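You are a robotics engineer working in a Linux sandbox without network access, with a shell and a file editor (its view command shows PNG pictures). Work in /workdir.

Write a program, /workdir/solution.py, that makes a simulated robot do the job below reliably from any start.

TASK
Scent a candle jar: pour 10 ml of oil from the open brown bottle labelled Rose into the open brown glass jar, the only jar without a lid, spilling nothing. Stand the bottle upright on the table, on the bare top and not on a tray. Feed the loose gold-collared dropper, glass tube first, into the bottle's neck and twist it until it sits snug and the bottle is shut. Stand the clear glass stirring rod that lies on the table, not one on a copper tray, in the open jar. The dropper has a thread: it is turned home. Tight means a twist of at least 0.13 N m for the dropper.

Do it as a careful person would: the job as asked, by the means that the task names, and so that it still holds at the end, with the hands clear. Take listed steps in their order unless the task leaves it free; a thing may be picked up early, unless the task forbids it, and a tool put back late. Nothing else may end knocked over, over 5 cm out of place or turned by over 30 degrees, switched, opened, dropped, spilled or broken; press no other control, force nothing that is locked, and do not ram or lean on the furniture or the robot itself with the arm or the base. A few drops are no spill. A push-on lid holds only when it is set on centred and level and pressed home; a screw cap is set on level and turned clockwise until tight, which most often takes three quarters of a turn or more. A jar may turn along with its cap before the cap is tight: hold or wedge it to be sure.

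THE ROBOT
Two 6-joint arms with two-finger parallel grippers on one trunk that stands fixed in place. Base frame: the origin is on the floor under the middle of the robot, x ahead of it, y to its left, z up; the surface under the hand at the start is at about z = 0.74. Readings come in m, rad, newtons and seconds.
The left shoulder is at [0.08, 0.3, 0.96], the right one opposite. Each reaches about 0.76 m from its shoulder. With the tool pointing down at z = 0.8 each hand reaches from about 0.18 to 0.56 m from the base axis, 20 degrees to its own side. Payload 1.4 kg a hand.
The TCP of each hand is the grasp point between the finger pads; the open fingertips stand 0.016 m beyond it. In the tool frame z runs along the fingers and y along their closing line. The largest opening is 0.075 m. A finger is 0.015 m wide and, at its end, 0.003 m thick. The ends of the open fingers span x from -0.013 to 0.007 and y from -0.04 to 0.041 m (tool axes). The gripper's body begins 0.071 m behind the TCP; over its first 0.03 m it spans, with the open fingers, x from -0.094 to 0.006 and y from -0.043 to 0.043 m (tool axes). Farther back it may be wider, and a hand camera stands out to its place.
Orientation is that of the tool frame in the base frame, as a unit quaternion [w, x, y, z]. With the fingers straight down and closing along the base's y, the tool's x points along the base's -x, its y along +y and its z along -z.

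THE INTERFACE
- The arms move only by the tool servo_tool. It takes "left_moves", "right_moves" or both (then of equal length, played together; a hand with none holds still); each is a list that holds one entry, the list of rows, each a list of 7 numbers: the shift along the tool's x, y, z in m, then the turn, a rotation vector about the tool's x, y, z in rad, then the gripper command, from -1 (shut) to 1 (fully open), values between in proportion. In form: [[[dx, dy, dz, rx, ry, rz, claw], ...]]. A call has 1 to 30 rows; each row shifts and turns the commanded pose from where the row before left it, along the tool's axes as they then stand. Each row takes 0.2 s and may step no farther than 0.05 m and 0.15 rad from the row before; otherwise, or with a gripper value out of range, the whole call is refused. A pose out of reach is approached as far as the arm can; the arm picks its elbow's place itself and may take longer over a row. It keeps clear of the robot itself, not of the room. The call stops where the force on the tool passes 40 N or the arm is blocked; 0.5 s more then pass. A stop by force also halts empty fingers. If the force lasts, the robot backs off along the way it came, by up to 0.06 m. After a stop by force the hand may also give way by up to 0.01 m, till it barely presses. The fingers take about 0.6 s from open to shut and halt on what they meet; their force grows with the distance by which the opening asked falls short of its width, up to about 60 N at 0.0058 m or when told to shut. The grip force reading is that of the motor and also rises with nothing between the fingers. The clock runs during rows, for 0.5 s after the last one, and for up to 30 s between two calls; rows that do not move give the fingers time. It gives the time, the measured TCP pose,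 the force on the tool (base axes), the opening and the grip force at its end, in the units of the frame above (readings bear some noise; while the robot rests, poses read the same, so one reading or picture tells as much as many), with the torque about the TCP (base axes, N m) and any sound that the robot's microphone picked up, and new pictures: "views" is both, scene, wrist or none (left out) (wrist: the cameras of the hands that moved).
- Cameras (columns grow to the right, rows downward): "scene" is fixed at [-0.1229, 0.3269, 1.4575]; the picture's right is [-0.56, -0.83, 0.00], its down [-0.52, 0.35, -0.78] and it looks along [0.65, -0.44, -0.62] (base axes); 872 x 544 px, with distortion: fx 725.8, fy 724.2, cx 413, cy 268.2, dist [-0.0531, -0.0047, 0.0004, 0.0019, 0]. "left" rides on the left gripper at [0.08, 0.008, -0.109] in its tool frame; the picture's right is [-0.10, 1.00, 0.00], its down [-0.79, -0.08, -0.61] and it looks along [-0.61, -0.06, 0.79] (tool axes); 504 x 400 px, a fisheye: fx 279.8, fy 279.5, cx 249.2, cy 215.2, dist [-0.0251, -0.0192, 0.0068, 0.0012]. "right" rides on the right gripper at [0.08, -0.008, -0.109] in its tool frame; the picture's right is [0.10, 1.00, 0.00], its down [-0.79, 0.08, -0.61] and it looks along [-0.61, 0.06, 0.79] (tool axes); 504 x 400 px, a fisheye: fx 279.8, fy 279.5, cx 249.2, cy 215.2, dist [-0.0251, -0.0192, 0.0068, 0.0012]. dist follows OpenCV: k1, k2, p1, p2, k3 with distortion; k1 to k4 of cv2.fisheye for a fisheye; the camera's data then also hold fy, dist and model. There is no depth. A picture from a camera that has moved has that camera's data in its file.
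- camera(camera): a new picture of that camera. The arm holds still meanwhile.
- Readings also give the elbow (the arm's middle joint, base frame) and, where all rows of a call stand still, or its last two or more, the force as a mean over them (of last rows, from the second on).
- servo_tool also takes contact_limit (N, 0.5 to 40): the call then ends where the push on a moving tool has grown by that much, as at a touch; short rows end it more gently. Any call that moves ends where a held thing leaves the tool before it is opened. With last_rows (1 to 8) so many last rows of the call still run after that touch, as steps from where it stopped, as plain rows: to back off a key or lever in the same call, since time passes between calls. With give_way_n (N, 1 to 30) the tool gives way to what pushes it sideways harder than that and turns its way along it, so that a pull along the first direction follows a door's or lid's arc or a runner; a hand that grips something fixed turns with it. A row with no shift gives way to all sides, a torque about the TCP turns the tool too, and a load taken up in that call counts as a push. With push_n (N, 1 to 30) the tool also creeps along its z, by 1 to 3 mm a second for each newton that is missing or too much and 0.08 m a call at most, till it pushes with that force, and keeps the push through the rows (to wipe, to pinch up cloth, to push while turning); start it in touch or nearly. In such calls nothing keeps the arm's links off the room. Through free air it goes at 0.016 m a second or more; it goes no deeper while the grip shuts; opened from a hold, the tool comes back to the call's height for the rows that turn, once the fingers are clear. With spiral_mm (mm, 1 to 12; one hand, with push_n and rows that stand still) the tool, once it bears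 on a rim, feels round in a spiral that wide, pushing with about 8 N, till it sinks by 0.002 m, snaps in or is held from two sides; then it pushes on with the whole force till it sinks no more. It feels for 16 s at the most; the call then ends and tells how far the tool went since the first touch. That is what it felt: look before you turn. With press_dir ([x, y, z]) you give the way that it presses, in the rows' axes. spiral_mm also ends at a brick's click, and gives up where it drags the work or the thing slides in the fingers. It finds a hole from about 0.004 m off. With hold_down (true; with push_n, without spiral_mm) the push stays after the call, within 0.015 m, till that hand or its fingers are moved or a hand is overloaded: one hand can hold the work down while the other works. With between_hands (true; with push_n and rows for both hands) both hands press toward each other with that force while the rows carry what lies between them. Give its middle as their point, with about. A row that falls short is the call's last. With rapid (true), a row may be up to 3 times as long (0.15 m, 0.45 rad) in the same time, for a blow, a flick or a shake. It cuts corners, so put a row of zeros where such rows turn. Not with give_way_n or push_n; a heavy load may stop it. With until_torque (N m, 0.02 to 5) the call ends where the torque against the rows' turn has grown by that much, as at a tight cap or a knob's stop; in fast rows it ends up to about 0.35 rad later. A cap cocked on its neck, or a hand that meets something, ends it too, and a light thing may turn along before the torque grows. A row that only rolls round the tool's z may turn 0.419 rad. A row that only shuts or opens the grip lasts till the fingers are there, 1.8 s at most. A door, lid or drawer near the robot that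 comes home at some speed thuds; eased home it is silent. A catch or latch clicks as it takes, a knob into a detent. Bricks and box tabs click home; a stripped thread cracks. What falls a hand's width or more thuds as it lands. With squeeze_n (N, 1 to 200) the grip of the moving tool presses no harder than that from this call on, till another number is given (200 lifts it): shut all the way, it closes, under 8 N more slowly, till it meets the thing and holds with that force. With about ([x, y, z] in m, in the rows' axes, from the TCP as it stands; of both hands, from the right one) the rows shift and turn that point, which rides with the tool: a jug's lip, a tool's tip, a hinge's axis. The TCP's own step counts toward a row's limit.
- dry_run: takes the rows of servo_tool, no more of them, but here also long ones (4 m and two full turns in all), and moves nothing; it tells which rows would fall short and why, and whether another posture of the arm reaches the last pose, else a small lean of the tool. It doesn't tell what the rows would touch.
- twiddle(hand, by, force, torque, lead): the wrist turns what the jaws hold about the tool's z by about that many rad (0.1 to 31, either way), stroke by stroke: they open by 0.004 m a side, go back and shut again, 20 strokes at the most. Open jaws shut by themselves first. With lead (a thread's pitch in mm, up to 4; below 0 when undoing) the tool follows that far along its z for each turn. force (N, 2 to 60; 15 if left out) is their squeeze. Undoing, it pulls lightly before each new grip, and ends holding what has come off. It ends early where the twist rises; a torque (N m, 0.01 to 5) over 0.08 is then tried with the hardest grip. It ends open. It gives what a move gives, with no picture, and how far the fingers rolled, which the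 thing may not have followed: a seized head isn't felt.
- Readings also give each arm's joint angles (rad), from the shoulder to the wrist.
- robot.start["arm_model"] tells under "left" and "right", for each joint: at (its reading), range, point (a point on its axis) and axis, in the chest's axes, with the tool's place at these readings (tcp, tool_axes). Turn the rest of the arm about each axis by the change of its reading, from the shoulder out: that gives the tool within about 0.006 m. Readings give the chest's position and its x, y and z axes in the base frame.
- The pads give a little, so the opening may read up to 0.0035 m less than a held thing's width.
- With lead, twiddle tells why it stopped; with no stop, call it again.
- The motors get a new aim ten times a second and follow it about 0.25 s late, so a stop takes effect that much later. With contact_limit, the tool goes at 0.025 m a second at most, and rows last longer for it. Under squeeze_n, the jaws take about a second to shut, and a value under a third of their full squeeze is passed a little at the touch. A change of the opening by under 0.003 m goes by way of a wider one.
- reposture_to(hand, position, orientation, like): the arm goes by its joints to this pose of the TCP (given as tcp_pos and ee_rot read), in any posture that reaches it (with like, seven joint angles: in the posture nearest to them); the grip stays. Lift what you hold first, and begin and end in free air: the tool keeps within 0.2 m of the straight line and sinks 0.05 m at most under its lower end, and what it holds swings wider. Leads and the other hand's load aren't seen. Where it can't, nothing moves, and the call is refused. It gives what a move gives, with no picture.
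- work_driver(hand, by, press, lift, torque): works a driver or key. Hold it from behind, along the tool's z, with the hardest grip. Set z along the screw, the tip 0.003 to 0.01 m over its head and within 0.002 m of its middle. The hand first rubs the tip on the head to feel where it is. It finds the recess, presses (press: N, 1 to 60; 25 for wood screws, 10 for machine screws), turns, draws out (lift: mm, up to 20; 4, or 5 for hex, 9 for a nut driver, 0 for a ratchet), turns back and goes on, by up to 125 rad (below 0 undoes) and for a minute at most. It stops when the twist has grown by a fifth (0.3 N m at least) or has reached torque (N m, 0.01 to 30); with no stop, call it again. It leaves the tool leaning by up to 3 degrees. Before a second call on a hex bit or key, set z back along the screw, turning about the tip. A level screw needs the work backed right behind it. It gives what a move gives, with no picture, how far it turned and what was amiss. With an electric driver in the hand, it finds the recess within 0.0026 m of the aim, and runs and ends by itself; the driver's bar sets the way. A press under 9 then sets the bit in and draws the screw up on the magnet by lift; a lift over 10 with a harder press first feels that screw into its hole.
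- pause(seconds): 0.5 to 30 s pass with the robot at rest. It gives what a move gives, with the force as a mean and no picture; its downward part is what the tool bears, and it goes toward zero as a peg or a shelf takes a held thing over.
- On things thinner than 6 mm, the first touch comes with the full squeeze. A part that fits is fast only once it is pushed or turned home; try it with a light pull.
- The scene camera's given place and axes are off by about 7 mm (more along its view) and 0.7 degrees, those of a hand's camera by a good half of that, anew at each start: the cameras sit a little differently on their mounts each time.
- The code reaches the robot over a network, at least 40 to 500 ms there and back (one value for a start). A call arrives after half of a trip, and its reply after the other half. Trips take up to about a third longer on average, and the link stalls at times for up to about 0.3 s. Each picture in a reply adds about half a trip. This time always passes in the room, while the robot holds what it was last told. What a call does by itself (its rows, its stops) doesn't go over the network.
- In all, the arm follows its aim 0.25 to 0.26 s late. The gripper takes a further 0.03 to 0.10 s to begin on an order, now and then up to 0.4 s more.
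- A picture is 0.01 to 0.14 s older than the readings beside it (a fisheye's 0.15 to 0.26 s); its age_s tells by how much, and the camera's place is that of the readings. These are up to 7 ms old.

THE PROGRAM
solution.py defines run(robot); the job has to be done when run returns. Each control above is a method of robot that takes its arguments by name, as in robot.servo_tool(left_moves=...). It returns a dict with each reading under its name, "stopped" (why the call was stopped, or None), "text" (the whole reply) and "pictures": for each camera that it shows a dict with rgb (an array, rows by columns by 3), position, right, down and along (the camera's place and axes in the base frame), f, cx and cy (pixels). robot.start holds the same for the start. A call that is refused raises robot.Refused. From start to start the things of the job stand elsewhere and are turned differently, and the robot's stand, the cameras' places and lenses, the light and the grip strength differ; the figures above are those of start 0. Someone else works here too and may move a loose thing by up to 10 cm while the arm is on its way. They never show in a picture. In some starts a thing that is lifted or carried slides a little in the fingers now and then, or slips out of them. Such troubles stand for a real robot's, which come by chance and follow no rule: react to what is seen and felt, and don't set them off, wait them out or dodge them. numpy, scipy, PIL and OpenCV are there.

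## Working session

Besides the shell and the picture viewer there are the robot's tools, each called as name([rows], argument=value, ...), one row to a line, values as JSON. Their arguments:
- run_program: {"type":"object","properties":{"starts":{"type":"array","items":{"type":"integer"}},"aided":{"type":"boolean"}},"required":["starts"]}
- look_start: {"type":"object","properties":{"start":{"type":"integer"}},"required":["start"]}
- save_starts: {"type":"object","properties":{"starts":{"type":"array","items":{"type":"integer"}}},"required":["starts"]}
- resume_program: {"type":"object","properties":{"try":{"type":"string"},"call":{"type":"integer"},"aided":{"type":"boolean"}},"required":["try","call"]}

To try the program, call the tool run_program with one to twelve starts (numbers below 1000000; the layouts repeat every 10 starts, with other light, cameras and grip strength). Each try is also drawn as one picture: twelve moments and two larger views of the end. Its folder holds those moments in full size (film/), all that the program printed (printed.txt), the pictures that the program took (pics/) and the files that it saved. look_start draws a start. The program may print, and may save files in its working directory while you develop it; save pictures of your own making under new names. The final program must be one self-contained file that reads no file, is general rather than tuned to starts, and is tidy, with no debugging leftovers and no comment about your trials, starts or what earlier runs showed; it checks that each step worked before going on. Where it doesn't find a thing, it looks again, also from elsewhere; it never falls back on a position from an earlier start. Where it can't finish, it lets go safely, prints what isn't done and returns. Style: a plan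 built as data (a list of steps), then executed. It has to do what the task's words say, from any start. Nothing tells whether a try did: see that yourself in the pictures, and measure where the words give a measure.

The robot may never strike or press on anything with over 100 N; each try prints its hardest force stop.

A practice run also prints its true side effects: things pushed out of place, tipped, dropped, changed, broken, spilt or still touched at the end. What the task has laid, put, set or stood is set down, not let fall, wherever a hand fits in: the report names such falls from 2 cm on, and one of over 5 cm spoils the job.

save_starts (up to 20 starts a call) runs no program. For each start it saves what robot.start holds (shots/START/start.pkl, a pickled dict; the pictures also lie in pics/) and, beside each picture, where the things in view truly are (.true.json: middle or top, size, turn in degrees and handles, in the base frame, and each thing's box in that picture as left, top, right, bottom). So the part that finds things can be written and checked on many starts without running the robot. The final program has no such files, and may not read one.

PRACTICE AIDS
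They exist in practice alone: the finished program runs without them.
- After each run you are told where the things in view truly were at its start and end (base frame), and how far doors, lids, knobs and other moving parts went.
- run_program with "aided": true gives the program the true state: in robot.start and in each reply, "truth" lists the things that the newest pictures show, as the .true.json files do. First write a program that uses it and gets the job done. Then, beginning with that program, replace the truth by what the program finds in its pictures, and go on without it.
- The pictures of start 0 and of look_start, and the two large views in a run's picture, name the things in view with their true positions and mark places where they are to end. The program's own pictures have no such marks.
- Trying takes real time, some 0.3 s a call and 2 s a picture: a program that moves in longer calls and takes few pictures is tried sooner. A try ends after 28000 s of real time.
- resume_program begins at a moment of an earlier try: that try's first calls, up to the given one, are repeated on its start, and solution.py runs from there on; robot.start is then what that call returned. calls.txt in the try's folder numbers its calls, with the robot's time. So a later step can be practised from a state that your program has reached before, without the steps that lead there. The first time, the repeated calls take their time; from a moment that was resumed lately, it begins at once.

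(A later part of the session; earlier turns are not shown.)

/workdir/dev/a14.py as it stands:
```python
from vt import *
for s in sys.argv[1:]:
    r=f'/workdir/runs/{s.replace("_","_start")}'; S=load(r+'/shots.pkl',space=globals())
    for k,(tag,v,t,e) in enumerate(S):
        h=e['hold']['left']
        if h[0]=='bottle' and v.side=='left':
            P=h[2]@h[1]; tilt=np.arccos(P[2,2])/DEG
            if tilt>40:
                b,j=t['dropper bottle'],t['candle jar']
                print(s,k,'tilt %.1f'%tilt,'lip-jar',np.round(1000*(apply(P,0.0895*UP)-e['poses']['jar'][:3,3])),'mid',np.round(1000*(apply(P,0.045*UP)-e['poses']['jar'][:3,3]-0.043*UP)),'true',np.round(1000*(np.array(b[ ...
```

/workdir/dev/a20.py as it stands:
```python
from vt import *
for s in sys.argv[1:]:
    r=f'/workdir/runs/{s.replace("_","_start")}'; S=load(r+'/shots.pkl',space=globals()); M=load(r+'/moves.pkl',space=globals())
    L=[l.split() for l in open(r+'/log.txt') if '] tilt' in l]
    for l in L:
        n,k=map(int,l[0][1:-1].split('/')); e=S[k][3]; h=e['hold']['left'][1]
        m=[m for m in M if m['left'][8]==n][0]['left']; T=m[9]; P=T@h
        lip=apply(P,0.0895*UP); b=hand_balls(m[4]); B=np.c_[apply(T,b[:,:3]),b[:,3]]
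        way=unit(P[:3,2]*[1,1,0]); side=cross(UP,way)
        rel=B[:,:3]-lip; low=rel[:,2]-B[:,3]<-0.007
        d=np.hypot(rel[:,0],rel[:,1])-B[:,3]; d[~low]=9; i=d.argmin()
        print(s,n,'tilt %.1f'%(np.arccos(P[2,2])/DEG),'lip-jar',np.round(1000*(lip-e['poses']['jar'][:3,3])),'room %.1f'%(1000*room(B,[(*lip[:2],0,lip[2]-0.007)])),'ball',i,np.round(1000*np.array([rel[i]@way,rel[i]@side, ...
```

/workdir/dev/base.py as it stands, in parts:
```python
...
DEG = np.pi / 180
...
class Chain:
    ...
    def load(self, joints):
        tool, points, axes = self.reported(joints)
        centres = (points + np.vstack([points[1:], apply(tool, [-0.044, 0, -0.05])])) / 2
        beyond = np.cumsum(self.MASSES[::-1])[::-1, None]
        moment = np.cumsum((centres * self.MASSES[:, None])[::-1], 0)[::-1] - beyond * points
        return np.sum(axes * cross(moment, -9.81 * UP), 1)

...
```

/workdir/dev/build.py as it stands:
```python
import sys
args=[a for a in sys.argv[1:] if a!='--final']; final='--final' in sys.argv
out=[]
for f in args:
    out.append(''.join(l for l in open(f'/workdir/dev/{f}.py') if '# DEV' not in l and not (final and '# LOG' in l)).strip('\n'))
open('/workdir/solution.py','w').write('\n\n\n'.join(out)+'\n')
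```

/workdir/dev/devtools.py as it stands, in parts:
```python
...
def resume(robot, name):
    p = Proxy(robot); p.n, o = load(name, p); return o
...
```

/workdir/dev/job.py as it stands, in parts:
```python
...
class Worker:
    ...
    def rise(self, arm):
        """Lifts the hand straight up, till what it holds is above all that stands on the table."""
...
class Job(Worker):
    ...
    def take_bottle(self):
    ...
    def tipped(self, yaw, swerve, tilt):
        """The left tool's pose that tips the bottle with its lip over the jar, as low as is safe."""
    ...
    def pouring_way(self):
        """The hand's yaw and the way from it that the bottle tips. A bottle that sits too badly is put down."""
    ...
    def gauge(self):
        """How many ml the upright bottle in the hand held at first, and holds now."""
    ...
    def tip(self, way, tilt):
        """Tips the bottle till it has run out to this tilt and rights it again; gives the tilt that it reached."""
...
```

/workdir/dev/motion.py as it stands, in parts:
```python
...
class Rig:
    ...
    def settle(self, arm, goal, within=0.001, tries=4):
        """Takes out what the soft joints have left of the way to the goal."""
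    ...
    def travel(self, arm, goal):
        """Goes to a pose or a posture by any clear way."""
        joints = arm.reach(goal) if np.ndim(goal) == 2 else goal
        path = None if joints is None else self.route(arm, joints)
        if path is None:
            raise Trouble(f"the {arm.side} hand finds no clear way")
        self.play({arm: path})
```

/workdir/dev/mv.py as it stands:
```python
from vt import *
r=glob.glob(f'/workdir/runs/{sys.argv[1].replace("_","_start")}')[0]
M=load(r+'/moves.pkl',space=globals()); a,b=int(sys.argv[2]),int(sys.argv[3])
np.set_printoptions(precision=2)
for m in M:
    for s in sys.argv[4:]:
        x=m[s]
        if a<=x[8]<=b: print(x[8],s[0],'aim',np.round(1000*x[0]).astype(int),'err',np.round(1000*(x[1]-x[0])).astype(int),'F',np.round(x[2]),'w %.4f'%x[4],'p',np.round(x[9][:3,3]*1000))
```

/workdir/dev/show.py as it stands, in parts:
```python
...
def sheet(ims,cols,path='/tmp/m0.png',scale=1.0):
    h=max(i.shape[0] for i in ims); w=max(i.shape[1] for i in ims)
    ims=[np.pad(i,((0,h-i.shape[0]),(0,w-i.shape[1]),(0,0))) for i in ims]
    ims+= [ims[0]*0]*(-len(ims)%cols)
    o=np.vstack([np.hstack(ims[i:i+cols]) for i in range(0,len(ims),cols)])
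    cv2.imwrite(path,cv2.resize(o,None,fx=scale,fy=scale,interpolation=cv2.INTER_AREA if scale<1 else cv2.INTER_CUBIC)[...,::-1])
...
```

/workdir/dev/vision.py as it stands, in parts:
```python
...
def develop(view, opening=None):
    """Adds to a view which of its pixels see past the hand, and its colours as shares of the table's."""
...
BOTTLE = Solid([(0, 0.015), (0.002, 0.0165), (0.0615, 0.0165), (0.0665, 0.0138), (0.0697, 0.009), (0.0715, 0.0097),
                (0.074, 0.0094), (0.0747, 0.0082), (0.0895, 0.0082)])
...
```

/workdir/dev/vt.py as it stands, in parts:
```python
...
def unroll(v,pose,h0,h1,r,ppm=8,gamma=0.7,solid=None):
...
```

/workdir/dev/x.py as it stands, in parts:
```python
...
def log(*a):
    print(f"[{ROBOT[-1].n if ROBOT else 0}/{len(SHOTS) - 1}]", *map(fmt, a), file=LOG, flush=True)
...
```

View /tmp/m0.png

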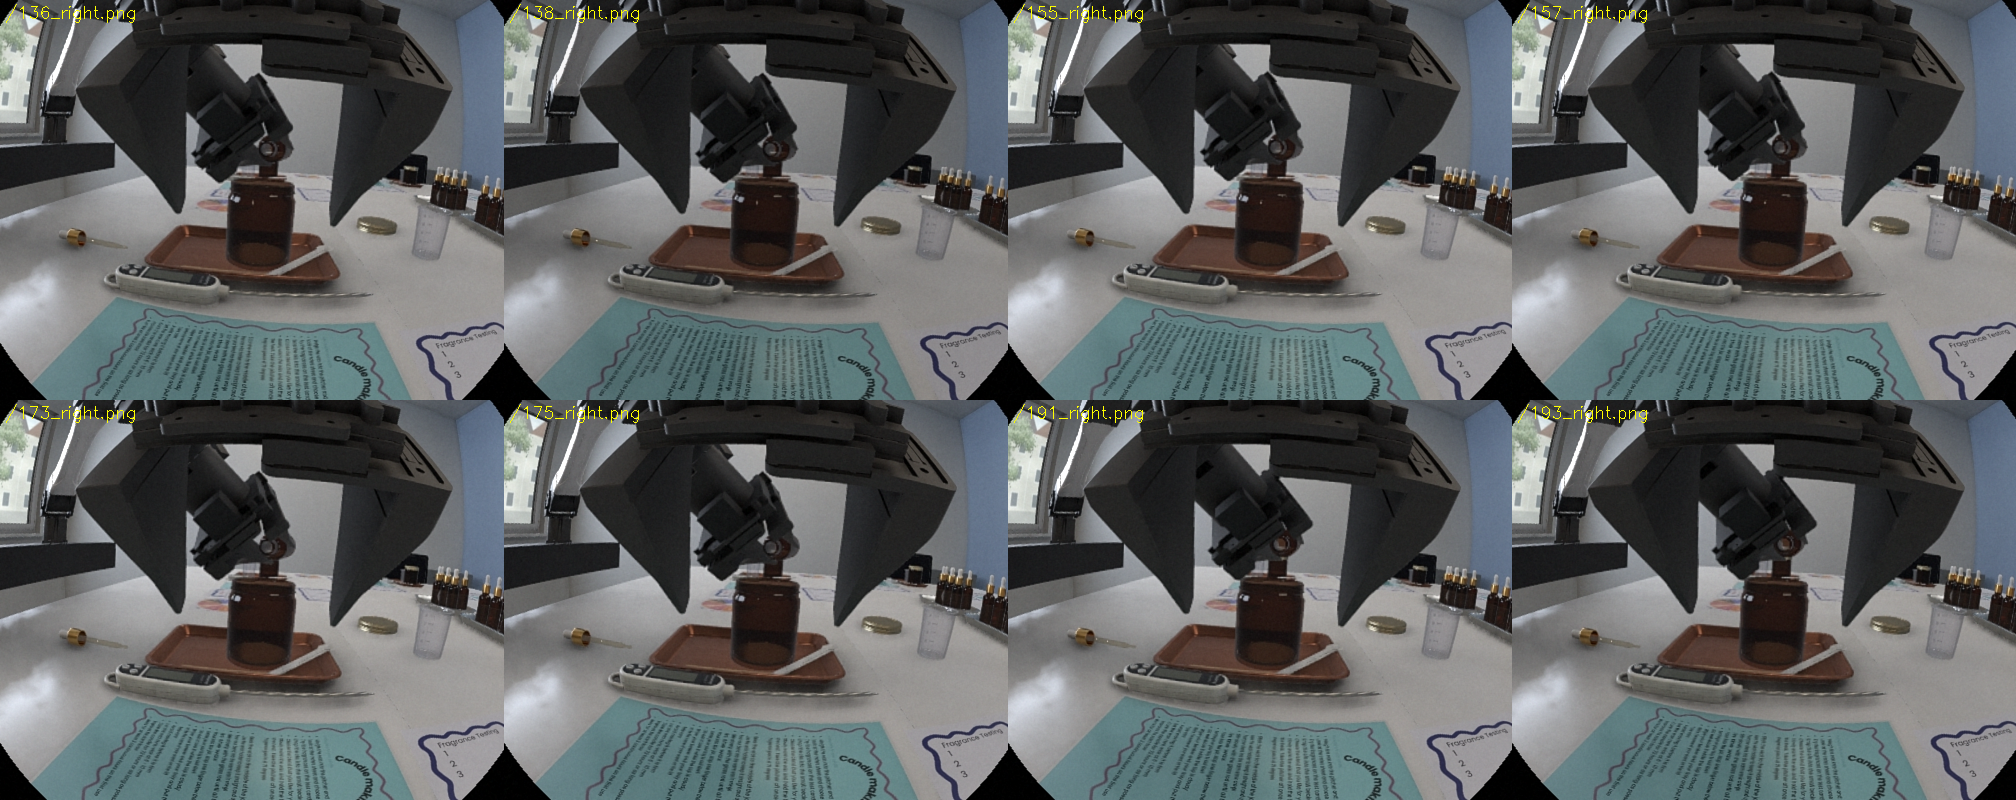

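```bash
cd /workdir; printf 'def run(robot):\n    robot.pause(seconds=1)\n' > solution.py; grep -n "poured" runs/021_start3/log.txt; tail -3 runs/027_start16/calls.txt
```

```text
26:[73/5] poured 0 of 19.98
31:[85/7] poured 9.848 of 19.98
36:[97/9] poured 13.74 of 19.98
41:[107/11] poured 13.74 of 19.98
46:[119/13] poured 14.89 of 19.98
160 317.9 s camera
161 319.1 s servo_tool
162 320.1 s reposture_to
```

resume_program(try="027_start16", call=138)

```text
start 16: the program ran to its end; ended at 275 s after 1 calls; force stops 0; side effects: drop rose is still touched; picture: runs/028_start16/film.png
truly, at the start (base frame, m): dropper bottle middle [0.465, 0.13, 0.787], turned -90.0 degrees; candle jar middle [0.548, 0.095, 0.785], turned -50.0 degrees; white table top [0.53, 0.0, 0.74], turned -90.0 degrees; glass stirring rod middle [0.271, -0.198, 0.744], turned 156.0 degrees; scent wheel chart middle [0.468, 0.358, 0.74], its own corners [[0.531, 0.421, 0.74], [0.405, 0.421, 0.74], [0.405, 0.295, 0.74], [0.531, 0.295, 0.74]], 100% lying open; scent wheel chart middle [0.475, -0.367, 0.74], its own corners [[0.413, -0.303, 0.74], [0.411, -0.429, 0.741], [0.537, -0.431, 0.74], [0.539, -0.305, 0.74]], 100% lying open; fragrance sheet middle [0.539, -0.231, 0.74], its own corners [[0.645, -0.287, 0.74], [0.644, -0.173, 0.74], [0.432, -0.175, 0.74], [0.433, -0.289, 0.74]], 100% lying open; pen middle [0.545, -0.448, 0.744], turned -4.0 degrees; fragrance sheet middle [0.51, 0.489, 0.74], its own corners [[0.617, 0.434, 0.74], [0.615, 0.548, 0.74], [0.403, 0.545, 0.74], [0.405, 0.431, 0.741]], 100% lying open; pen middle [0.553, -0.484, 0.744], turned 1.0 degrees; dropper middle [0.354, 0.06, 0.751], turned -90.0 degrees; copper tray middle [0.533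, 0.095, 0.747], turned -89.0 degrees; instruction card middle [0.54, -0.09, 0.74], turned -91.0 degrees; pen middle [0.561, -0.52, 0.744], turned 6.0 degrees; wooden wick holder middle [0.529, 0.051, 0.743], turned 1.0 degrees; hold button middle [0.447, -0.004, 0.758], slid to -0.0 (shut 0.0, open 0.001)
truly, at the end (base frame, m): dropper bottle middle [0.551, 0.103, 0.913], turned -98.0 degrees; candle jar middle [0.548, 0.095, 0.785], turned -50.0 degrees; white table top [0.53, 0.0, 0.74], turned -90.0 degrees; glass stirring rod middle [0.271, -0.198, 0.744], turned 156.0 degrees; instruction card middle [0.54, -0.09, 0.74], turned -91.0 degrees; probe thermometer middle [0.532, 0.004, 0.749], turned 2.0 degrees; hold button middle [0.447, -0.004, 0.758], slid to -0.0 (shut 0.0, open 0.001); unit button middle [0.447, 0.006, 0.758], slid to -0.0 (shut 0.0, open 0.001); power button middle [0.437, 0.001, 0.758], slid to -0.0 (shut 0.0, open 0.001); wooden wick holder middle [0.529, 0.051, 0.743], turned 1.0 degrees; copper tray middle [0.533, 0.095, 0.747], turned -89.0 degrees; round-headed scent strip middle [0.594, 0.078, 0.751], turned 43.0 degrees; round-headed scent strip middle [0.595, 0.079, 0.75], turned 46.0 degrees; round-headed scent strip middle [0.595, 0.075, 0.75], turned 41.0 degrees; fragrance sheet middle [0.539, -0.231, 0.74], its own corners [[0.645, -0.287, 0.74], [0.644, -0.173, 0.74], [0.432, -0.175, 0.74], [0.433, -0.289, 0.74]], 100% lying open; testing sheet middle [0.72, -0.146, 0.74], its own corners [[0.654, -0.249, 0.741], [0.777, -0.254, 0.74], [0.785, -0.043, 0.74], [0.662, -0.039, 0.74]], 100% lying open
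truly, parts that move: hold button slides from 0 (shut) to 1 (open) mm: -0 at the start, -0 to -0 on the way, -0 at the end; unit button slides from 0 (shut) to 1 (open) mm: -0 at the start, -0 to -0 on the way, -0 at the end; power button slides from 0 (shut) to 1 (open) mm: -0 at the start, -0 to -0 on the way, -0 at the end
```

resume_program(try="027_start16", call=154)

```text
start 16: the program ran to its end; ended at 309 s after 1 calls; force stops 0; side effects: drop rose is still touched; picture: runs/029_start16/film.png
truly, at the start (base frame, m): dropper bottle middle [0.465, 0.13, 0.787], turned -90.0 degrees; candle jar middle [0.548, 0.095, 0.785], turned -50.0 degrees; white table top [0.53, 0.0, 0.74], turned -90.0 degrees; glass stirring rod middle [0.271, -0.198, 0.744], turned 156.0 degrees; scent wheel chart middle [0.468, 0.358, 0.74], its own corners [[0.531, 0.421, 0.74], [0.405, 0.421, 0.74], [0.405, 0.295, 0.74], [0.531, 0.295, 0.74]], 100% lying open; scent wheel chart middle [0.475, -0.367, 0.74], its own corners [[0.413, -0.303, 0.74], [0.411, -0.429, 0.741], [0.537, -0.431, 0.74], [0.539, -0.305, 0.74]], 100% lying open; fragrance sheet middle [0.539, -0.231, 0.74], its own corners [[0.645, -0.287, 0.74], [0.644, -0.173, 0.74], [0.432, -0.175, 0.74], [0.433, -0.289, 0.74]], 100% lying open; pen middle [0.545, -0.448, 0.744], turned -4.0 degrees; fragrance sheet middle [0.51, 0.489, 0.74], its own corners [[0.617, 0.434, 0.74], [0.615, 0.548, 0.74], [0.403, 0.545, 0.74], [0.405, 0.431, 0.741]], 100% lying open; pen middle [0.553, -0.484, 0.744], turned 1.0 degrees; dropper middle [0.354, 0.06, 0.751], turned -90.0 degrees; copper tray middle [0.533, 0.095, 0.747], turned -89.0 degrees; instruction card middle [0.54, -0.09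, 0.74], turned -91.0 degrees; pen middle [0.561, -0.52, 0.744], turned 6.0 degrees; wooden wick holder middle [0.529, 0.051, 0.743], turned 1.0 degrees; hold button middle [0.447, -0.004, 0.758], slid to -0.0 (shut 0.0, open 0.001)
truly, at the end (base frame, m): dropper bottle middle [0.552, 0.102, 0.914], turned -99.0 degrees; candle jar middle [0.548, 0.095, 0.785], turned -50.0 degrees; white table top [0.53, 0.0, 0.74], turned -90.0 degrees; glass stirring rod middle [0.271, -0.198, 0.744], turned 156.0 degrees; instruction card middle [0.54, -0.09, 0.74], turned -91.0 degrees; probe thermometer middle [0.532, 0.004, 0.749], turned 2.0 degrees; hold button middle [0.447, -0.004, 0.758], slid to -0.0 (shut 0.0, open 0.001); unit button middle [0.447, 0.006, 0.758], slid to -0.0 (shut 0.0, open 0.001); power button middle [0.437, 0.001, 0.758], slid to -0.0 (shut 0.0, open 0.001); wooden wick holder middle [0.529, 0.051, 0.743], turned 1.0 degrees; round-headed scent strip middle [0.594, 0.078, 0.751], turned 43.0 degrees; copper tray middle [0.533, 0.095, 0.747], turned -89.0 degrees; round-headed scent strip middle [0.595, 0.079, 0.75], turned 46.0 degrees; round-headed scent strip middle [0.595, 0.075, 0.75], turned 41.0 degrees; fragrance sheet middle [0.539, -0.231, 0.74], its own corners [[0.645, -0.287, 0.74], [0.644, -0.173, 0.74], [0.432, -0.175, 0.74], [0.433, -0.289, 0.74]], 100% lying open; testing sheet middle [0.72, -0.146, 0.74], its own corners [[0.654, -0.249, 0.741], [0.777, -0.254, 0.74], [0.785, -0.043, 0.74], [0.662, -0.039, 0.74]], 100% lying open
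truly, parts that move: hold button slides from 0 (shut) to 1 (open) mm: -0 at the start, -0 to -0 on the way, -0 at the end; unit button slides from 0 (shut) to 1 (open) mm: -0 at the start, -0 to -0 on the way, -0 at the end; power button slides from 0 (shut) to 1 (open) mm: -0 at the start, -0 to -0 on the way, -0 at the end
```

resume_program(try="021_start3", call=97)

```text
start 3: the program ran to its end; ended at 174 s after 1 calls; force stops 0; side effects: spilled 15 ml or g; drop rose is still touched; something was spilt; picture: runs/030_start3/film.png
truly, at the start (base frame, m): dropper bottle middle [0.518, 0.032, 0.787], turned -64.0 degrees; candle jar middle [0.598, 0.045, 0.785], turned -50.0 degrees; white table top [0.58, -0.05, 0.74], turned -90.0 degrees; glass stirring rod middle [0.402, -0.117, 0.744], turned 79.0 degrees; scent wheel chart middle [0.518, 0.308, 0.74], its own corners [[0.581, 0.371, 0.74], [0.455, 0.371, 0.74], [0.455, 0.245, 0.74], [0.581, 0.245, 0.74]], 100% lying open; scent wheel chart middle [0.525, -0.417, 0.74], its own corners [[0.463, -0.353, 0.74], [0.461, -0.479, 0.741], [0.587, -0.481, 0.74], [0.589, -0.355, 0.74]], 100% lying open; fragrance sheet middle [0.589, -0.281, 0.74], its own corners [[0.695, -0.337, 0.74], [0.694, -0.223, 0.74], [0.482, -0.225, 0.74], [0.483, -0.339, 0.74]], 100% lying open; fragrance sheet middle [0.56, 0.439, 0.74], its own corners [[0.667, 0.384, 0.74], [0.665, 0.498, 0.74], [0.453, 0.495, 0.74], [0.455, 0.381, 0.741]], 100% lying open; instruction card middle [0.59, -0.14, 0.74], turned -91.0 degrees; hold button middle [0.497, -0.054, 0.758], slid to -0.0 (shut 0.0, open 0.001); power button middle [0.487, -0.049, 0.758], slid to -0.0 (shut 0.0, open 0.001); unit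 button middle [0.497, -0.044, 0.758], slid to -0.0 (shut 0.0, open 0.001); pen middle [0.595, -0.498, 0.744], turned -4.0 degrees; probe thermometer middle [0.582, -0.046, 0.749], turned 2.0 degrees; dropper middle [0.404, 0.01, 0.751], turned -90.0 degrees; pen middle [0.603, -0.534, 0.744], turned 1.0 degrees
truly, at the end (base frame, m): dropper bottle middle [0.415, 0.239, 0.916], turned -74.0 degrees; candle jar middle [0.598, 0.045, 0.785], turned -50.0 degrees; white table top [0.58, -0.05, 0.74], turned -90.0 degrees; glass stirring rod middle [0.402, -0.117, 0.744], turned 79.0 degrees; scent wheel chart middle [0.518, 0.308, 0.74], its own corners [[0.581, 0.371, 0.74], [0.455, 0.371, 0.74], [0.455, 0.245, 0.74], [0.581, 0.245, 0.74]], 100% lying open; dropper middle [0.404, 0.01, 0.751], turned -90.0 degrees; scent wheel chart middle [0.525, -0.417, 0.74], its own corners [[0.463, -0.353, 0.74], [0.461, -0.479, 0.741], [0.587, -0.481, 0.74], [0.589, -0.355, 0.74]], 100% lying open; fragrance sheet middle [0.56, 0.439, 0.74], its own corners [[0.667, 0.384, 0.74], [0.665, 0.498, 0.74], [0.453, 0.495, 0.74], [0.455, 0.381, 0.741]], 100% lying open; copper tray middle [0.583, 0.045, 0.747], turned -89.0 degrees; unit button middle [0.497, -0.044, 0.758], slid to -0.0 (shut 0.0, open 0.001); wooden wick holder middle [0.579, 0.001, 0.743], turned 1.0 degrees; power button middle [0.487, -0.049, 0.758], slid to -0.0 (shut 0.0, open 0.001); hold button middle [0.497, -0.054, 0.758], slid to -0.0 (shut 0.0, open 0.001); probe thermometer middle [0.582, -0.046, 0.749], turned 2.0 degrees; round-headed scent strip middle [0.644, 0.028, 0.751], turned 43.0 degrees; round-headed scent strip middle [0.645, 0.029, 0.75], turned 46.0 degrees
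truly, parts that move: hold button slides from 0 (shut) to 1 (open) mm: -0 at the start, -0 to -0 on the way, -0 at the end; power button slides from 0 (shut) to 1 (open) mm: -0 at the start, -0 to -0 on the way, -0 at the end; unit button slides from 0 (shut) to 1 (open) mm: -0 at the start, -0 to -0 on the way, -0 at the end
```

```bash
cd /workdir/dev; export OMP_NUM_THREADS=1; python3 - <<'E'
from vt import *
import glob
def z(f,x0,y0,w):
    im=cv2.imread('/workdir/runs/027_start16/pics/'+f)[::-1,::-1,::-1]
    im=(255*(im/255)**0.5).astype(np.uint8)
    return lab(cv2.resize(im[y0:y0+w,x0:x0+w],(500,500),interpolation=cv2.INTER_CUBIC),f)
sheet([z(f,190,80,130) for f in ('100_right.png','119_right.png','193_right.png')]+[z(f,190,60,180) for f in ('101_left.png','120_left.png','194_left.png')],3)
E
python3 a20.py 027_16; python3 mv.py 027_16 155 162 left; python3 mv.py 024_11 98 119 left
```

```text
027_16 83 tilt 89.1 lip-jar [  1.   1. 121.] room 13.9 ball 18 [ -3. -26.  -8.  12.] lip in tool [-39.   0. -25.] down in tool [-0.43 -0.64  0.63]
027_16 99 tilt 92.7 lip-jar [  1.   3. 123.] room 13.1 ball 18 [ -3. -25.  -8.  12.] lip in tool [-38.  -0. -25.] down in tool [-0.48 -0.64  0.6 ]
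027_16 116 tilt 89.7 lip-jar [ -1.   0. 124.] room 12.2 ball 18 [ -2. -24.  -9.  12.] lip in tool [-37.   0. -27.] down in tool [-0.47 -0.64  0.61]
027_16 132 tilt 92.6 lip-jar [  1.   4. 124.] room 13.1 ball 18 [ -1. -25.  -8.  12.] lip in tool [-36.   0. -24.] down in tool [-0.48 -0.64  0.6 ]
027_16 148 tilt 94.0 lip-jar [ -0.   3. 123.] room 13.7 ball 18 [ -2. -26.  -8.  12.] lip in tool [-37.   0. -24.] down in tool [-0.49 -0.63  0.6 ]
155 l aim [  569   965  1205   642  2331 -1069] err [  0 -10   4   5 -12   5] F [ 2. -1. -0.] w 0.0308 p [566. 146. 867.]
156 l aim [  599  1022  1149   673  2517 -1124] err [ -18  -40   34  -10 -132   50] F [-4.  4.  0.] w 0.0308 p [566. 145. 870.]
161 l aim [  616  1055  1119   684  2565 -1167] err [ -35  -73   62  -20 -180   93] F [-4.  3.  0.] w 0.0308 p [566. 145. 870.]
162 l aim [  581   982  1182   663  2385 -1074] err [-1 -1  1  0 -5  1] F [1. 0. 0.] w 0.0308 p [566. 144. 869.]
98 l aim [ 439  832 1437  542 2409 -975] err [ -4 -10   1  16 -21  12] F [-8.  6.  1.] w 0.0306 p [544. 245. 866.]
99 l aim [ 439  832 1437  542 2409 -975] err [ -4 -11   3  15 -22  10] F [-4.  2. -0.] w 0.0306 p [544. 245. 866.]
101 l aim [  469   858  1448   510  2549 -1053] err [ -5  -9   4   6 -27   8] F [-1.  2.  0.] w 0.0306 p [544. 243. 873.]
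102 l aim [  477   868  1443   505  2578 -1063] err [ -6 -10   2  18 -26  17] F [-5.  6. -0.] w 0.0306 p [543. 242. 875.]
103 l aim [  478   872  1443   495  2582 -1071] err [ -4 -11   4  13 -26  11] F [-4.  5.  0.] w 0.0306 p [545. 241. 875.]
104 l aim [  478   873  1442   497  2583 -1068] err [ -4 -13   5  12 -27   8] F [-3.  2.  0.] w 0.0306 p [545. 241. 875.]
105 l aim [  478   873  1442   497  2583 -1068] err [ -3 -12   2  15 -27   8] F [-2.  1.  1.] w 0.0306 p [545. 240. 875.]
106 l aim [  36  454 1656  344  940 -625] err [ 0 15 -9 22  5 -9] F [ 5. -1. -0.] w 0.0306 p [542. 212. 918.]
107 l aim [  33  442 1663  327  936 -617] err [  1  25 -12  21   8  -5] F [ 4. -1. -2.] w 0.0306 p [544. 213. 919.]
108 l aim [  32  431 1668  324  932 -619] err [  4  23 -11  15  15   1] F [ 2. -1. -2.] w 0.0306 p [545. 213. 924.]
109 l aim [  32  431 1668  324  932 -619] err [  4  23 -11  15  15   1] F [ 4. -0. -1.] w 0.0306 p [545. 213. 924.]
111 l aim [ 440  826 1452  523 2409 -987] err [ -5  -1  -8  15 -20  12] F [ 1. -1. -0.] w 0.0306 p [546. 245. 864.]
112 l aim [ 440  826 1452  523 2409 -987] err [ -5   1 -12  20 -21  16] F [-1.  1. -0.] w 0.0306 p [546. 245. 864.]
114 l aim [  474   891  1396   568  2594 -1026] err [ -2  -4  -6  19 -24  14] F [-3.  4.  0.] w 0.0306 p [545. 242. 876.]
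115 l aim [  479   896  1398   556  2619 -1039] err [ -2   1 -15  34 -25  26] F [-4.  4. -0.] w 0.0306 p [544. 241. 877.]
116 l aim [  480   893  1405   541  2626 -1052] err [ -4   2  -9  16 -26  14] F [ 2. -2.  0.] w 0.0306 p [546. 241. 876.]
117 l aim [  481   890  1402   553  2627 -1044] err [ -4   5  -7   6 -27   8] F [ 3. -2. -1.] w 0.0306 p [546. 241. 877.]
118 l aim [  481   890  1402   553  2627 -1044] err [ -4   5  -6   6 -27   8] F [ 2. -1. -1.] w 0.0306 p [546. 241. 876.]
119 l aim [  45  468 1614  402  967 -637] err [  5  13 -11  21  13  -4] F [ 3. -0. -0.] w 0.0306 p [543. 211. 919.]
```

View /tmp/m0.png

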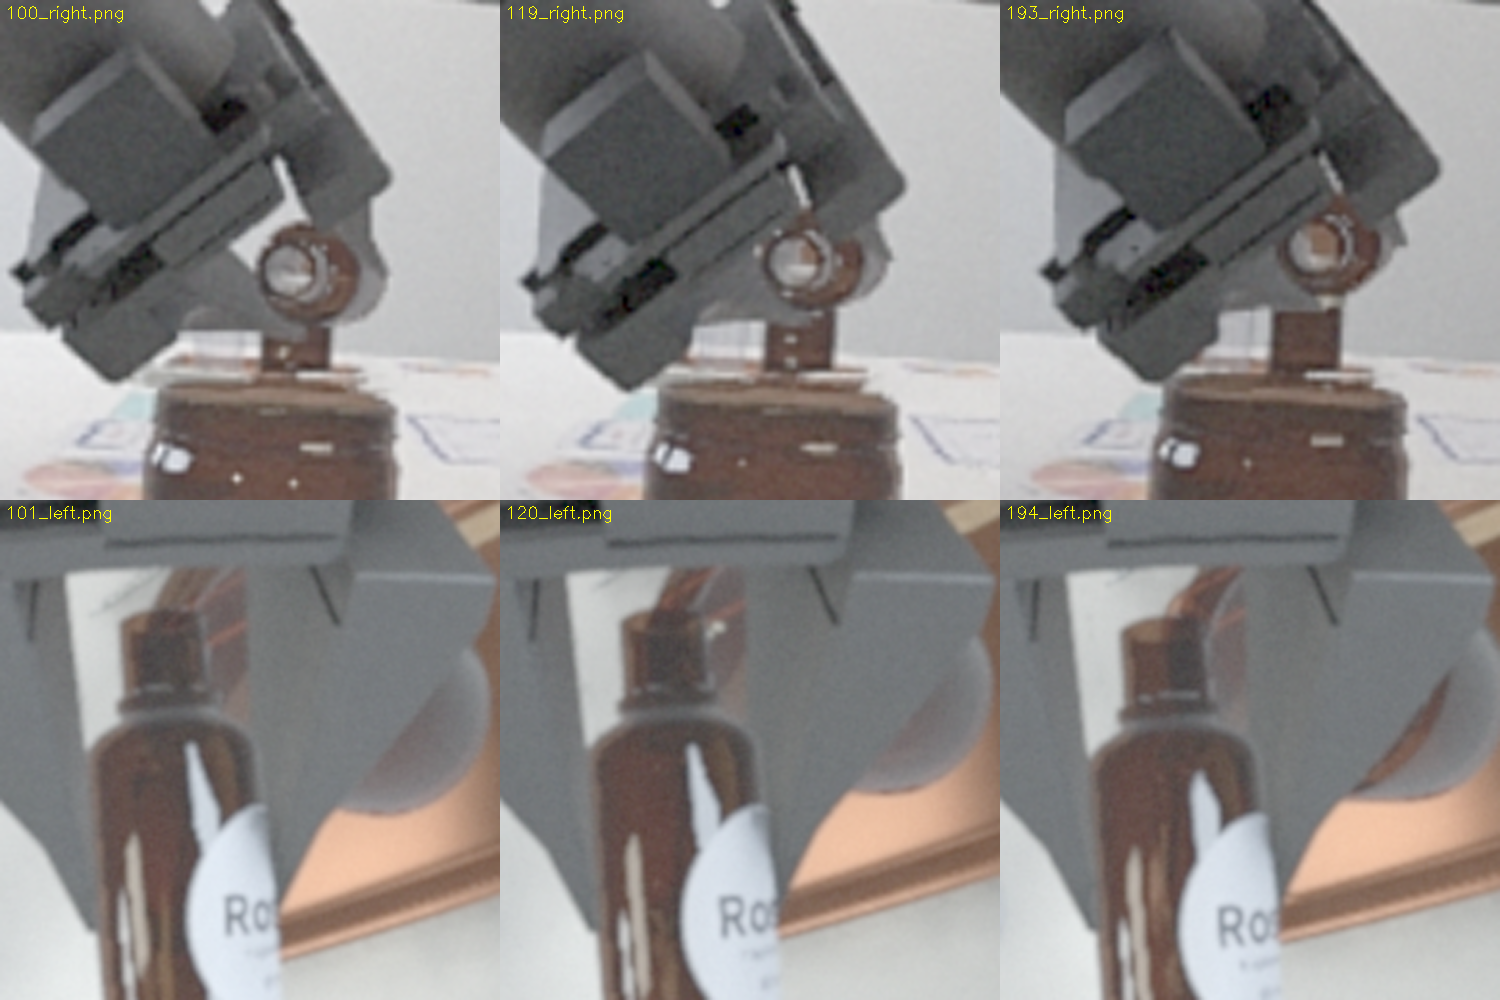

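```bash
cd /workdir/dev; cat > e10.py <<'E'
def main(robot):
    J = resume(robot, "/workdir/runs/024_start16/take_bottle.ck"); rig, arm = J.rig, J.left
    way = J.pouring_way(); J.rise(arm); rig.travel(arm, J.tipped(*way, 0))
    rig.settle(arm, J.tipped(*way, 0), 0.002); log("gauge", J.gauge())
    for t in np.array([88, 89.5, 91, 92, 93, 94, 95, 96, 97, 98]) * DEG:
        J.tip(way, t)
        rig.settle(arm, J.tipped(*way, 0), 0.002); log("gauge", J.gauge())
E
python3 build.py base survey motion vision job devtools x e10
```

```text
(no output)
```

resume_program(try="024_start16", call=67, aided=true)

```text
start 16: the program ran to its end; ended at 464 s after 138 calls; force stops 0; side effects: drop rose is still touched; something was spilt; picture: runs/031_start16/film.png
truly, at the start (base frame, m): dropper bottle middle [0.465, 0.13, 0.787], turned -90.0 degrees; candle jar middle [0.548, 0.095, 0.785], turned -50.0 degrees; white table top [0.53, 0.0, 0.74], turned -90.0 degrees; glass stirring rod middle [0.271, -0.198, 0.744], turned 156.0 degrees; scent wheel chart middle [0.468, 0.358, 0.74], its own corners [[0.531, 0.421, 0.74], [0.405, 0.421, 0.74], [0.405, 0.295, 0.74], [0.531, 0.295, 0.74]], 100% lying open; scent wheel chart middle [0.475, -0.367, 0.74], its own corners [[0.413, -0.303, 0.74], [0.411, -0.429, 0.741], [0.537, -0.431, 0.74], [0.539, -0.305, 0.74]], 100% lying open; fragrance sheet middle [0.539, -0.231, 0.74], its own corners [[0.645, -0.287, 0.74], [0.644, -0.173, 0.74], [0.432, -0.175, 0.74], [0.433, -0.289, 0.74]], 100% lying open; pen middle [0.545, -0.448, 0.744], turned -4.0 degrees; fragrance sheet middle [0.51, 0.489, 0.74], its own corners [[0.617, 0.434, 0.74], [0.615, 0.548, 0.74], [0.403, 0.545, 0.74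], [0.405, 0.431, 0.741]], 100% lying open; pen middle [0.553, -0.484, 0.744], turned 1.0 degrees; dropper middle [0.354, 0.06, 0.751], turned -90.0 degrees; copper tray middle [0.533, 0.095, 0.747], turned -89.0 degrees; instruction card middle [0.54, -0.09, 0.74], turned -91.0 degrees; pen middle [0.561, -0.52, 0.744], turned 6.0 degrees; wooden wick holder middle [0.529, 0.051, 0.743], turned 1.0 degrees; hold button middle [0.447, -0.004, 0.758], slid to -0.0 (shut 0.0, open 0.001)
truly, at the end (base frame, m): dropper bottle middle [0.551, 0.105, 0.914], turned -98.0 degrees; candle jar middle [0.548, 0.095, 0.785], turned -50.0 degrees; white table top [0.53, 0.0, 0.74], turned -90.0 degrees; glass stirring rod middle [0.271, -0.198, 0.744], turned 156.0 degrees; round-headed scent strip middle [0.594, 0.078, 0.751], turned 43.0 degrees; copper tray middle [0.533, 0.095, 0.747], turned -89.0 degrees; round-headed scent strip middle [0.594, 0.079, 0.75], turned 46.0 degrees; round-headed scent strip middle [0.595, 0.075, 0.75], turned 41.0 degrees; wooden wick holder middle [0.529, 0.051, 0.743], turned 1.0 degrees; probe thermometer middle [0.532, 0.004, 0.749], turned 2.0 degrees; unit button middle [0.447, 0.006, 0.758], slid to -0.0 (shut 0.0, open 0.001); hold button middle [0.447, -0.004, 0.758], slid to -0.0 (shut 0.0, open 0.001); power button middle [0.437, 0.001, 0.758], slid to -0.0 (shut 0.0, open 0.001); instruction card middle [0.54, -0.09, 0.74], turned -91.0 degrees; scent wheel chart middle [0.475, -0.367, 0.74], its own corners [[0.413, -0.303, 0.74], [0.411, -0.429, 0.741], [0.537, -0.431, 0.74], [0.539, -0.305, 0.74]], 100% lying open; plastic beaker middle [0.78, 0.12, 0.773], turned -90.0 degrees
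truly, parts that move: hold button slides from 0 (shut) to 1 (open) mm: -0 at the start, -0 to -0 on the way, -0 at the end; unit button slides from 0 (shut) to 1 (open) mm: -0 at the start, -0 to -0 on the way, -0 at the end; power button slides from 0 (shut) to 1 (open) mm: -0 at the start, -0 to -0 on the way, -0 at the end
```

```bash
cd /workdir/dev; export OMP_NUM_THREADS=1; grep "gauge\|tilt" ../runs/031_start16/log.txt | tr '\n' ' '; python3 a20.py 031_16; python3 a14.py 031_16
```

```text
[72/0] gauge [21.2 21.2] [80/1] tilt 88 87.92 [86/2] gauge [21.2 18.5] [94/3] tilt 89.5 89.71 [99/4] gauge [21.2 15.9] [107/5] tilt 91 91.1 [114/6] gauge [21.2 13.6] [122/7] tilt 92 92.2 [127/8] gauge [21.2 12.5] [135/9] tilt 93 93.19 [140/10] gauge [21.2 10.8] [148/11] tilt 94 94.32 [154/12] gauge [21.2  9.5] [162/13] tilt 95 94.97 [167/14] gauge [21.2  9. ] [174/15] tilt 96 96.24 [180/16] gauge [21.2  8.7] [188/17] tilt 97 96.99 [194/18] gauge [21.2  8.1] [200/19] tilt 98 97.74 [205/20] gauge [21.2  7.8] 031_16 80 tilt 87.8 lip-jar [  0.   3. 121.] room 13.2 ball 18 [ -2. -25.  -8.  12.] lip in tool [-38.  -0. -25.] down in tool [-0.42 -0.64  0.65]
031_16 94 tilt 89.5 lip-jar [  2.   2. 123.] room 13.5 ball 18 [ -3. -25.  -8.  12.] lip in tool [-38.  -0. -25.] down in tool [-0.44 -0.64  0.63]
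031_16 107 tilt 91.2 lip-jar [  1.   2. 123.] room 13.2 ball 18 [ -3. -25.  -8.  12.] lip in tool [-38.  -0. -25.] down in tool [-0.46 -0.65  0.61]
031_16 122 tilt 92.0 lip-jar [ -0.   2. 124.] room 12.8 ball 18 [ -3. -25.  -8.  12.] lip in tool [-38.  -0. -26.] down in tool [-0.47 -0.64  0.6 ]
031_16 135 tilt 93.2 lip-jar [  0.   2. 125.] room 12.7 ball 18 [ -3. -24.  -8.  12.] lip in tool [-38.  -1. -26.] down in tool [-0.49 -0.64  0.59]
031_16 148 tilt 94.4 lip-jar [  1.   2. 126.] room 12.5 ball 18 [ -2. -24.  -8.  12.] lip in tool [-36.  -0. -25.] down in tool [-0.51 -0.64  0.58]
031_16 162 tilt 94.9 lip-jar [  0.   1. 126.] room 12.3 ball 18 [ -2. -24.  -9.  12.] lip in tool [-36.  -0. -26.] down in tool [-0.52 -0.64  0.57]
031_16 174 tilt 96.2 lip-jar [ -0.   2. 130.] room 11.2 ball 18 [  1. -23. -10.  12.] lip in tool [-33.   0. -25.] down in tool [-0.56 -0.63  0.54]
031_16 188 tilt 96.5 lip-jar [ -0.   2. 130.] room 10.9 ball 18 [  1. -23. -11.  12.] lip in tool [-32.   0. -26.] down in tool [-0.57 -0.63  0.53]
031_16 200 tilt 97.4 lip-jar [ -1.   2. 132.] room 10.7 ball 18 [  1. -23. -11.  12.] lip in tool [-32.   0. -26.] down in tool [-0.58 -0.63  0.52]
031_16 1 tilt 75.0 lip-jar [ -2.   8. 134.] mid [ 7. 50. 79.] true [ 8. 49. 79.] 76
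031_16 3 tilt 76.4 lip-jar [ -0.   6. 133.] mid [ 8. 49. 80.] true [10. 48. 79.] 77
031_16 5 tilt 78.0 lip-jar [ -1.   7. 131.] mid [ 7. 50. 79.] true [ 9. 49. 78.] 78
031_16 7 tilt 79.0 lip-jar [ -0.   7. 131.] mid [ 8. 50. 79.] true [10. 49. 78.] 79
031_16 9 tilt 79.9 lip-jar [ -1.   5. 130.] mid [ 8. 48. 80.] true [10. 48. 79.] 80
031_16 11 tilt 81.2 lip-jar [ -1.   6. 128.] mid [ 8. 49. 79.] true [10. 49. 78.] 81
031_16 13 tilt 82.0 lip-jar [ -0.   5. 128.] mid [ 9. 49. 79.] true [11. 48. 78.] 82
031_16 15 tilt 83.0 lip-jar [  0.   5. 126.] mid [ 9. 49. 78.] true [11. 48. 77.] 82
031_16 17 tilt 83.8 lip-jar [  1.   5. 127.] mid [10. 49. 80.] true [12. 49. 78.] 83
031_16 19 tilt 85.1 lip-jar [ -0.   5. 126.] mid [ 9. 48. 80.] true [11. 48. 79.] 85
```

```bash
cd /workdir; printf 'def run(robot):\n    robot.pause(seconds=1)\n' > solution.py
```

```text
(no output)
```

resume_program(try="031_start16", call=140)

```text
start 16: the program ran to its end; ended at 301 s after 1 calls; force stops 0; side effects: drop rose is still touched; picture: runs/032_start16/film.png
truly, at the start (base frame, m): dropper bottle middle [0.465, 0.13, 0.787], turned -90.0 degrees; candle jar middle [0.548, 0.095, 0.785], turned -50.0 degrees; white table top [0.53, 0.0, 0.74], turned -90.0 degrees; glass stirring rod middle [0.271, -0.198, 0.744], turned 156.0 degrees; scent wheel chart middle [0.468, 0.358, 0.74], its own corners [[0.531, 0.421, 0.74], [0.405, 0.421, 0.74], [0.405, 0.295, 0.74], [0.531, 0.295, 0.74]], 100% lying open; scent wheel chart middle [0.475, -0.367, 0.74], its own corners [[0.413, -0.303, 0.74], [0.411, -0.429, 0.741], [0.537, -0.431, 0.74], [0.539, -0.305, 0.74]], 100% lying open; fragrance sheet middle [0.539, -0.231, 0.74], its own corners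 [[0.645, -0.287, 0.74], [0.644, -0.173, 0.74], [0.432, -0.175, 0.74], [0.433, -0.289, 0.74]], 100% lying open; pen middle [0.545, -0.448, 0.744], turned -4.0 degrees; fragrance sheet middle [0.51, 0.489, 0.74], its own corners [[0.617, 0.434, 0.74], [0.615, 0.548, 0.74], [0.403, 0.545, 0.74], [0.405, 0.431, 0.741]], 100% lying open; pen middle [0.553, -0.484, 0.744], turned 1.0 degrees; dropper middle [0.354, 0.06, 0.751], turned -90.0 degrees; copper tray middle [0.533, 0.095, 0.747], turned -89.0 degrees; instruction card middle [0.54, -0.09, 0.74], turned -91.0 degrees; pen middle [0.561, -0.52, 0.744], turned 6.0 degrees; wooden wick holder middle [0.529, 0.051, 0.743], turned 1.0 degrees; hold button middle [0.447, -0.004, 0.758], slid to -0.0 (shut 0.0, open 0.001)
truly, at the end (base frame, m): dropper bottle middle [0.551, 0.104, 0.916], turned -97.0 degrees; candle jar middle [0.548, 0.095, 0.785], turned -50.0 degrees; white table top [0.53, 0.0, 0.74], turned -90.0 degrees; glass stirring rod middle [0.271, -0.198, 0.744], turned 156.0 degrees; copper tray middle [0.533, 0.095, 0.747], turned -89.0 degrees; round-headed scent strip middle [0.594, 0.078, 0.751], turned 43.0 degrees; round-headed scent strip middle [0.594, 0.079, 0.75], turned 46.0 degrees; round-headed scent strip middle [0.595, 0.075, 0.75], turned 41.0 degrees; wooden wick holder middle [0.529, 0.051, 0.743], turned 1.0 degrees; probe thermometer middle [0.532, 0.004, 0.749], turned 2.0 degrees; unit button middle [0.447, 0.006, 0.758], slid to -0.0 (shut 0.0, open 0.001); hold button middle [0.447, -0.004, 0.758], slid to -0.0 (shut 0.0, open 0.001); power button middle [0.437, 0.001, 0.758], slid to -0.0 (shut 0.0, open 0.001); instruction card middle [0.54, -0.09, 0.74], turned -91.0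 degrees; scent wheel chart middle [0.475, -0.367, 0.74], its own corners [[0.413, -0.303, 0.74], [0.411, -0.429, 0.741], [0.537, -0.431, 0.74], [0.539, -0.305, 0.74]], 100% lying open; plastic beaker middle [0.78, 0.12, 0.773], turned -90.0 degrees
truly, parts that move: hold button slides from 0 (shut) to 1 (open) mm: -0 at the start, -0 to -0 on the way, -0 at the end; unit button slides from 0 (shut) to 1 (open) mm: -0 at the start, -0 to -0 on the way, -0 at the end; power button slides from 0 (shut) to 1 (open) mm: -0 at the start, -0 to -0 on the way, -0 at the end
```

resume_program(try="031_start16", call=167)

```text
start 16: the program ran to its end; ended at 368 s after 1 calls; force stops 0; side effects: drop rose is still touched; picture: runs/033_start16/film.png
truly, at the start (base frame, m): dropper bottle middle [0.465, 0.13, 0.787], turned -90.0 degrees; candle jar middle [0.548, 0.095, 0.785], turned -50.0 degrees; white table top [0.53, 0.0, 0.74], turned -90.0 degrees; glass stirring rod middle [0.271, -0.198, 0.744], turned 156.0 degrees; scent wheel chart middle [0.468, 0.358, 0.74], its own corners [[0.531, 0.421, 0.74], [0.405, 0.421, 0.74], [0.405, 0.295, 0.74], [0.531, 0.295, 0.74]], 100% lying open; scent wheel chart middle [0.475, -0.367, 0.74], its own corners [[0.413, -0.303, 0.74], [0.411, -0.429, 0.741], [0.537, -0.431, 0.74], [0.539, -0.305, 0.74]], 100% lying open; fragrance sheet middle [0.539, -0.231, 0.74], its own corners [[0.645, -0.287, 0.74], [0.644, -0.173, 0.74], [0.432, -0.175, 0.74], [0.433, -0.289, 0.74]], 100% lying open; pen middle [0.545, -0.448, 0.744], turned -4.0 degrees; fragrance sheet middle [0.51, 0.489, 0.74], its own corners [[0.617, 0.434, 0.74], [0.615, 0.548, 0.74], [0.403, 0.545, 0.74], [0.405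, 0.431, 0.741]], 100% lying open; pen middle [0.553, -0.484, 0.744], turned 1.0 degrees; dropper middle [0.354, 0.06, 0.751], turned -90.0 degrees; copper tray middle [0.533, 0.095, 0.747], turned -89.0 degrees; instruction card middle [0.54, -0.09, 0.74], turned -91.0 degrees; pen middle [0.561, -0.52, 0.744], turned 6.0 degrees; wooden wick holder middle [0.529, 0.051, 0.743], turned 1.0 degrees; hold button middle [0.447, -0.004, 0.758], slid to -0.0 (shut 0.0, open 0.001)
truly, at the end (base frame, m): dropper bottle middle [0.551, 0.104, 0.915], turned -98.0 degrees; candle jar middle [0.548, 0.095, 0.785], turned -50.0 degrees; white table top [0.53, 0.0, 0.74], turned -90.0 degrees; glass stirring rod middle [0.271, -0.198, 0.744], turned 156.0 degrees; copper tray middle [0.533, 0.095, 0.747], turned -89.0 degrees; round-headed scent strip middle [0.594, 0.078, 0.751], turned 43.0 degrees; round-headed scent strip middle [0.594, 0.079, 0.75], turned 46.0 degrees; round-headed scent strip middle [0.595, 0.075, 0.75], turned 41.0 degrees; wooden wick holder middle [0.529, 0.051, 0.743], turned 1.0 degrees; probe thermometer middle [0.532, 0.004, 0.749], turned 2.0 degrees; unit button middle [0.447, 0.006, 0.758], slid to -0.0 (shut 0.0, open 0.001); hold button middle [0.447, -0.004, 0.758], slid to -0.0 (shut 0.0, open 0.001); power button middle [0.437, 0.001, 0.758], slid to -0.0 (shut 0.0, open 0.001); instruction card middle [0.54, -0.09, 0.74], turned -91.0 degrees; scent wheel chart middle [0.475, -0.367, 0.74], its own corners [[0.413, -0.303, 0.74], [0.411, -0.429, 0.741], [0.537, -0.431, 0.74], [0.539, -0.305, 0.74]], 100% lying open; plastic beaker middle [0.78, 0.12, 0.773], turned -90.0 degrees
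truly, parts that move: hold button slides from 0 (shut) to 1 (open) mm: -0 at the start, -0 to -0 on the way, -0 at the end; unit button slides from 0 (shut) to 1 (open) mm: -0 at the start, -0 to -0 on the way, -0 at the end; power button slides from 0 (shut) to 1 (open) mm: -0 at the start, -0 to -0 on the way, -0 at the end
```

```bash
cd /workdir/dev; export OMP_NUM_THREADS=1; cat > lv3.py <<'E'
from vt import *
import builtins; 
ims=[]
for s in sys.argv[1:]:
    s,*ks=s.split(':'); S=load(f'/workdir/runs/{s.replace("_","_start")}/shots.pkl',space=globals())
    L=[k for k,x in enumerate(S) if x[0]=='level']
    if ks: L=[L[int(i)] for i in ks[0].split(',')]
    for k in L:
        tag,v,t,e=S[k]; develop(v,e['width']); v.rgb=np.clip(v.colour*500,0,255)
        ims.append(lab(unroll(v,e['b'],-0.012,0.098,0.021,5,0.7,BOTTLE),f'{s}:{k}'))
sheet(ims,min(len(ims),9))
E
python3 lv3.py 024_11 024_19 031_16:0,3,4,5,6,7,8,10
```

```text
(no output)
```

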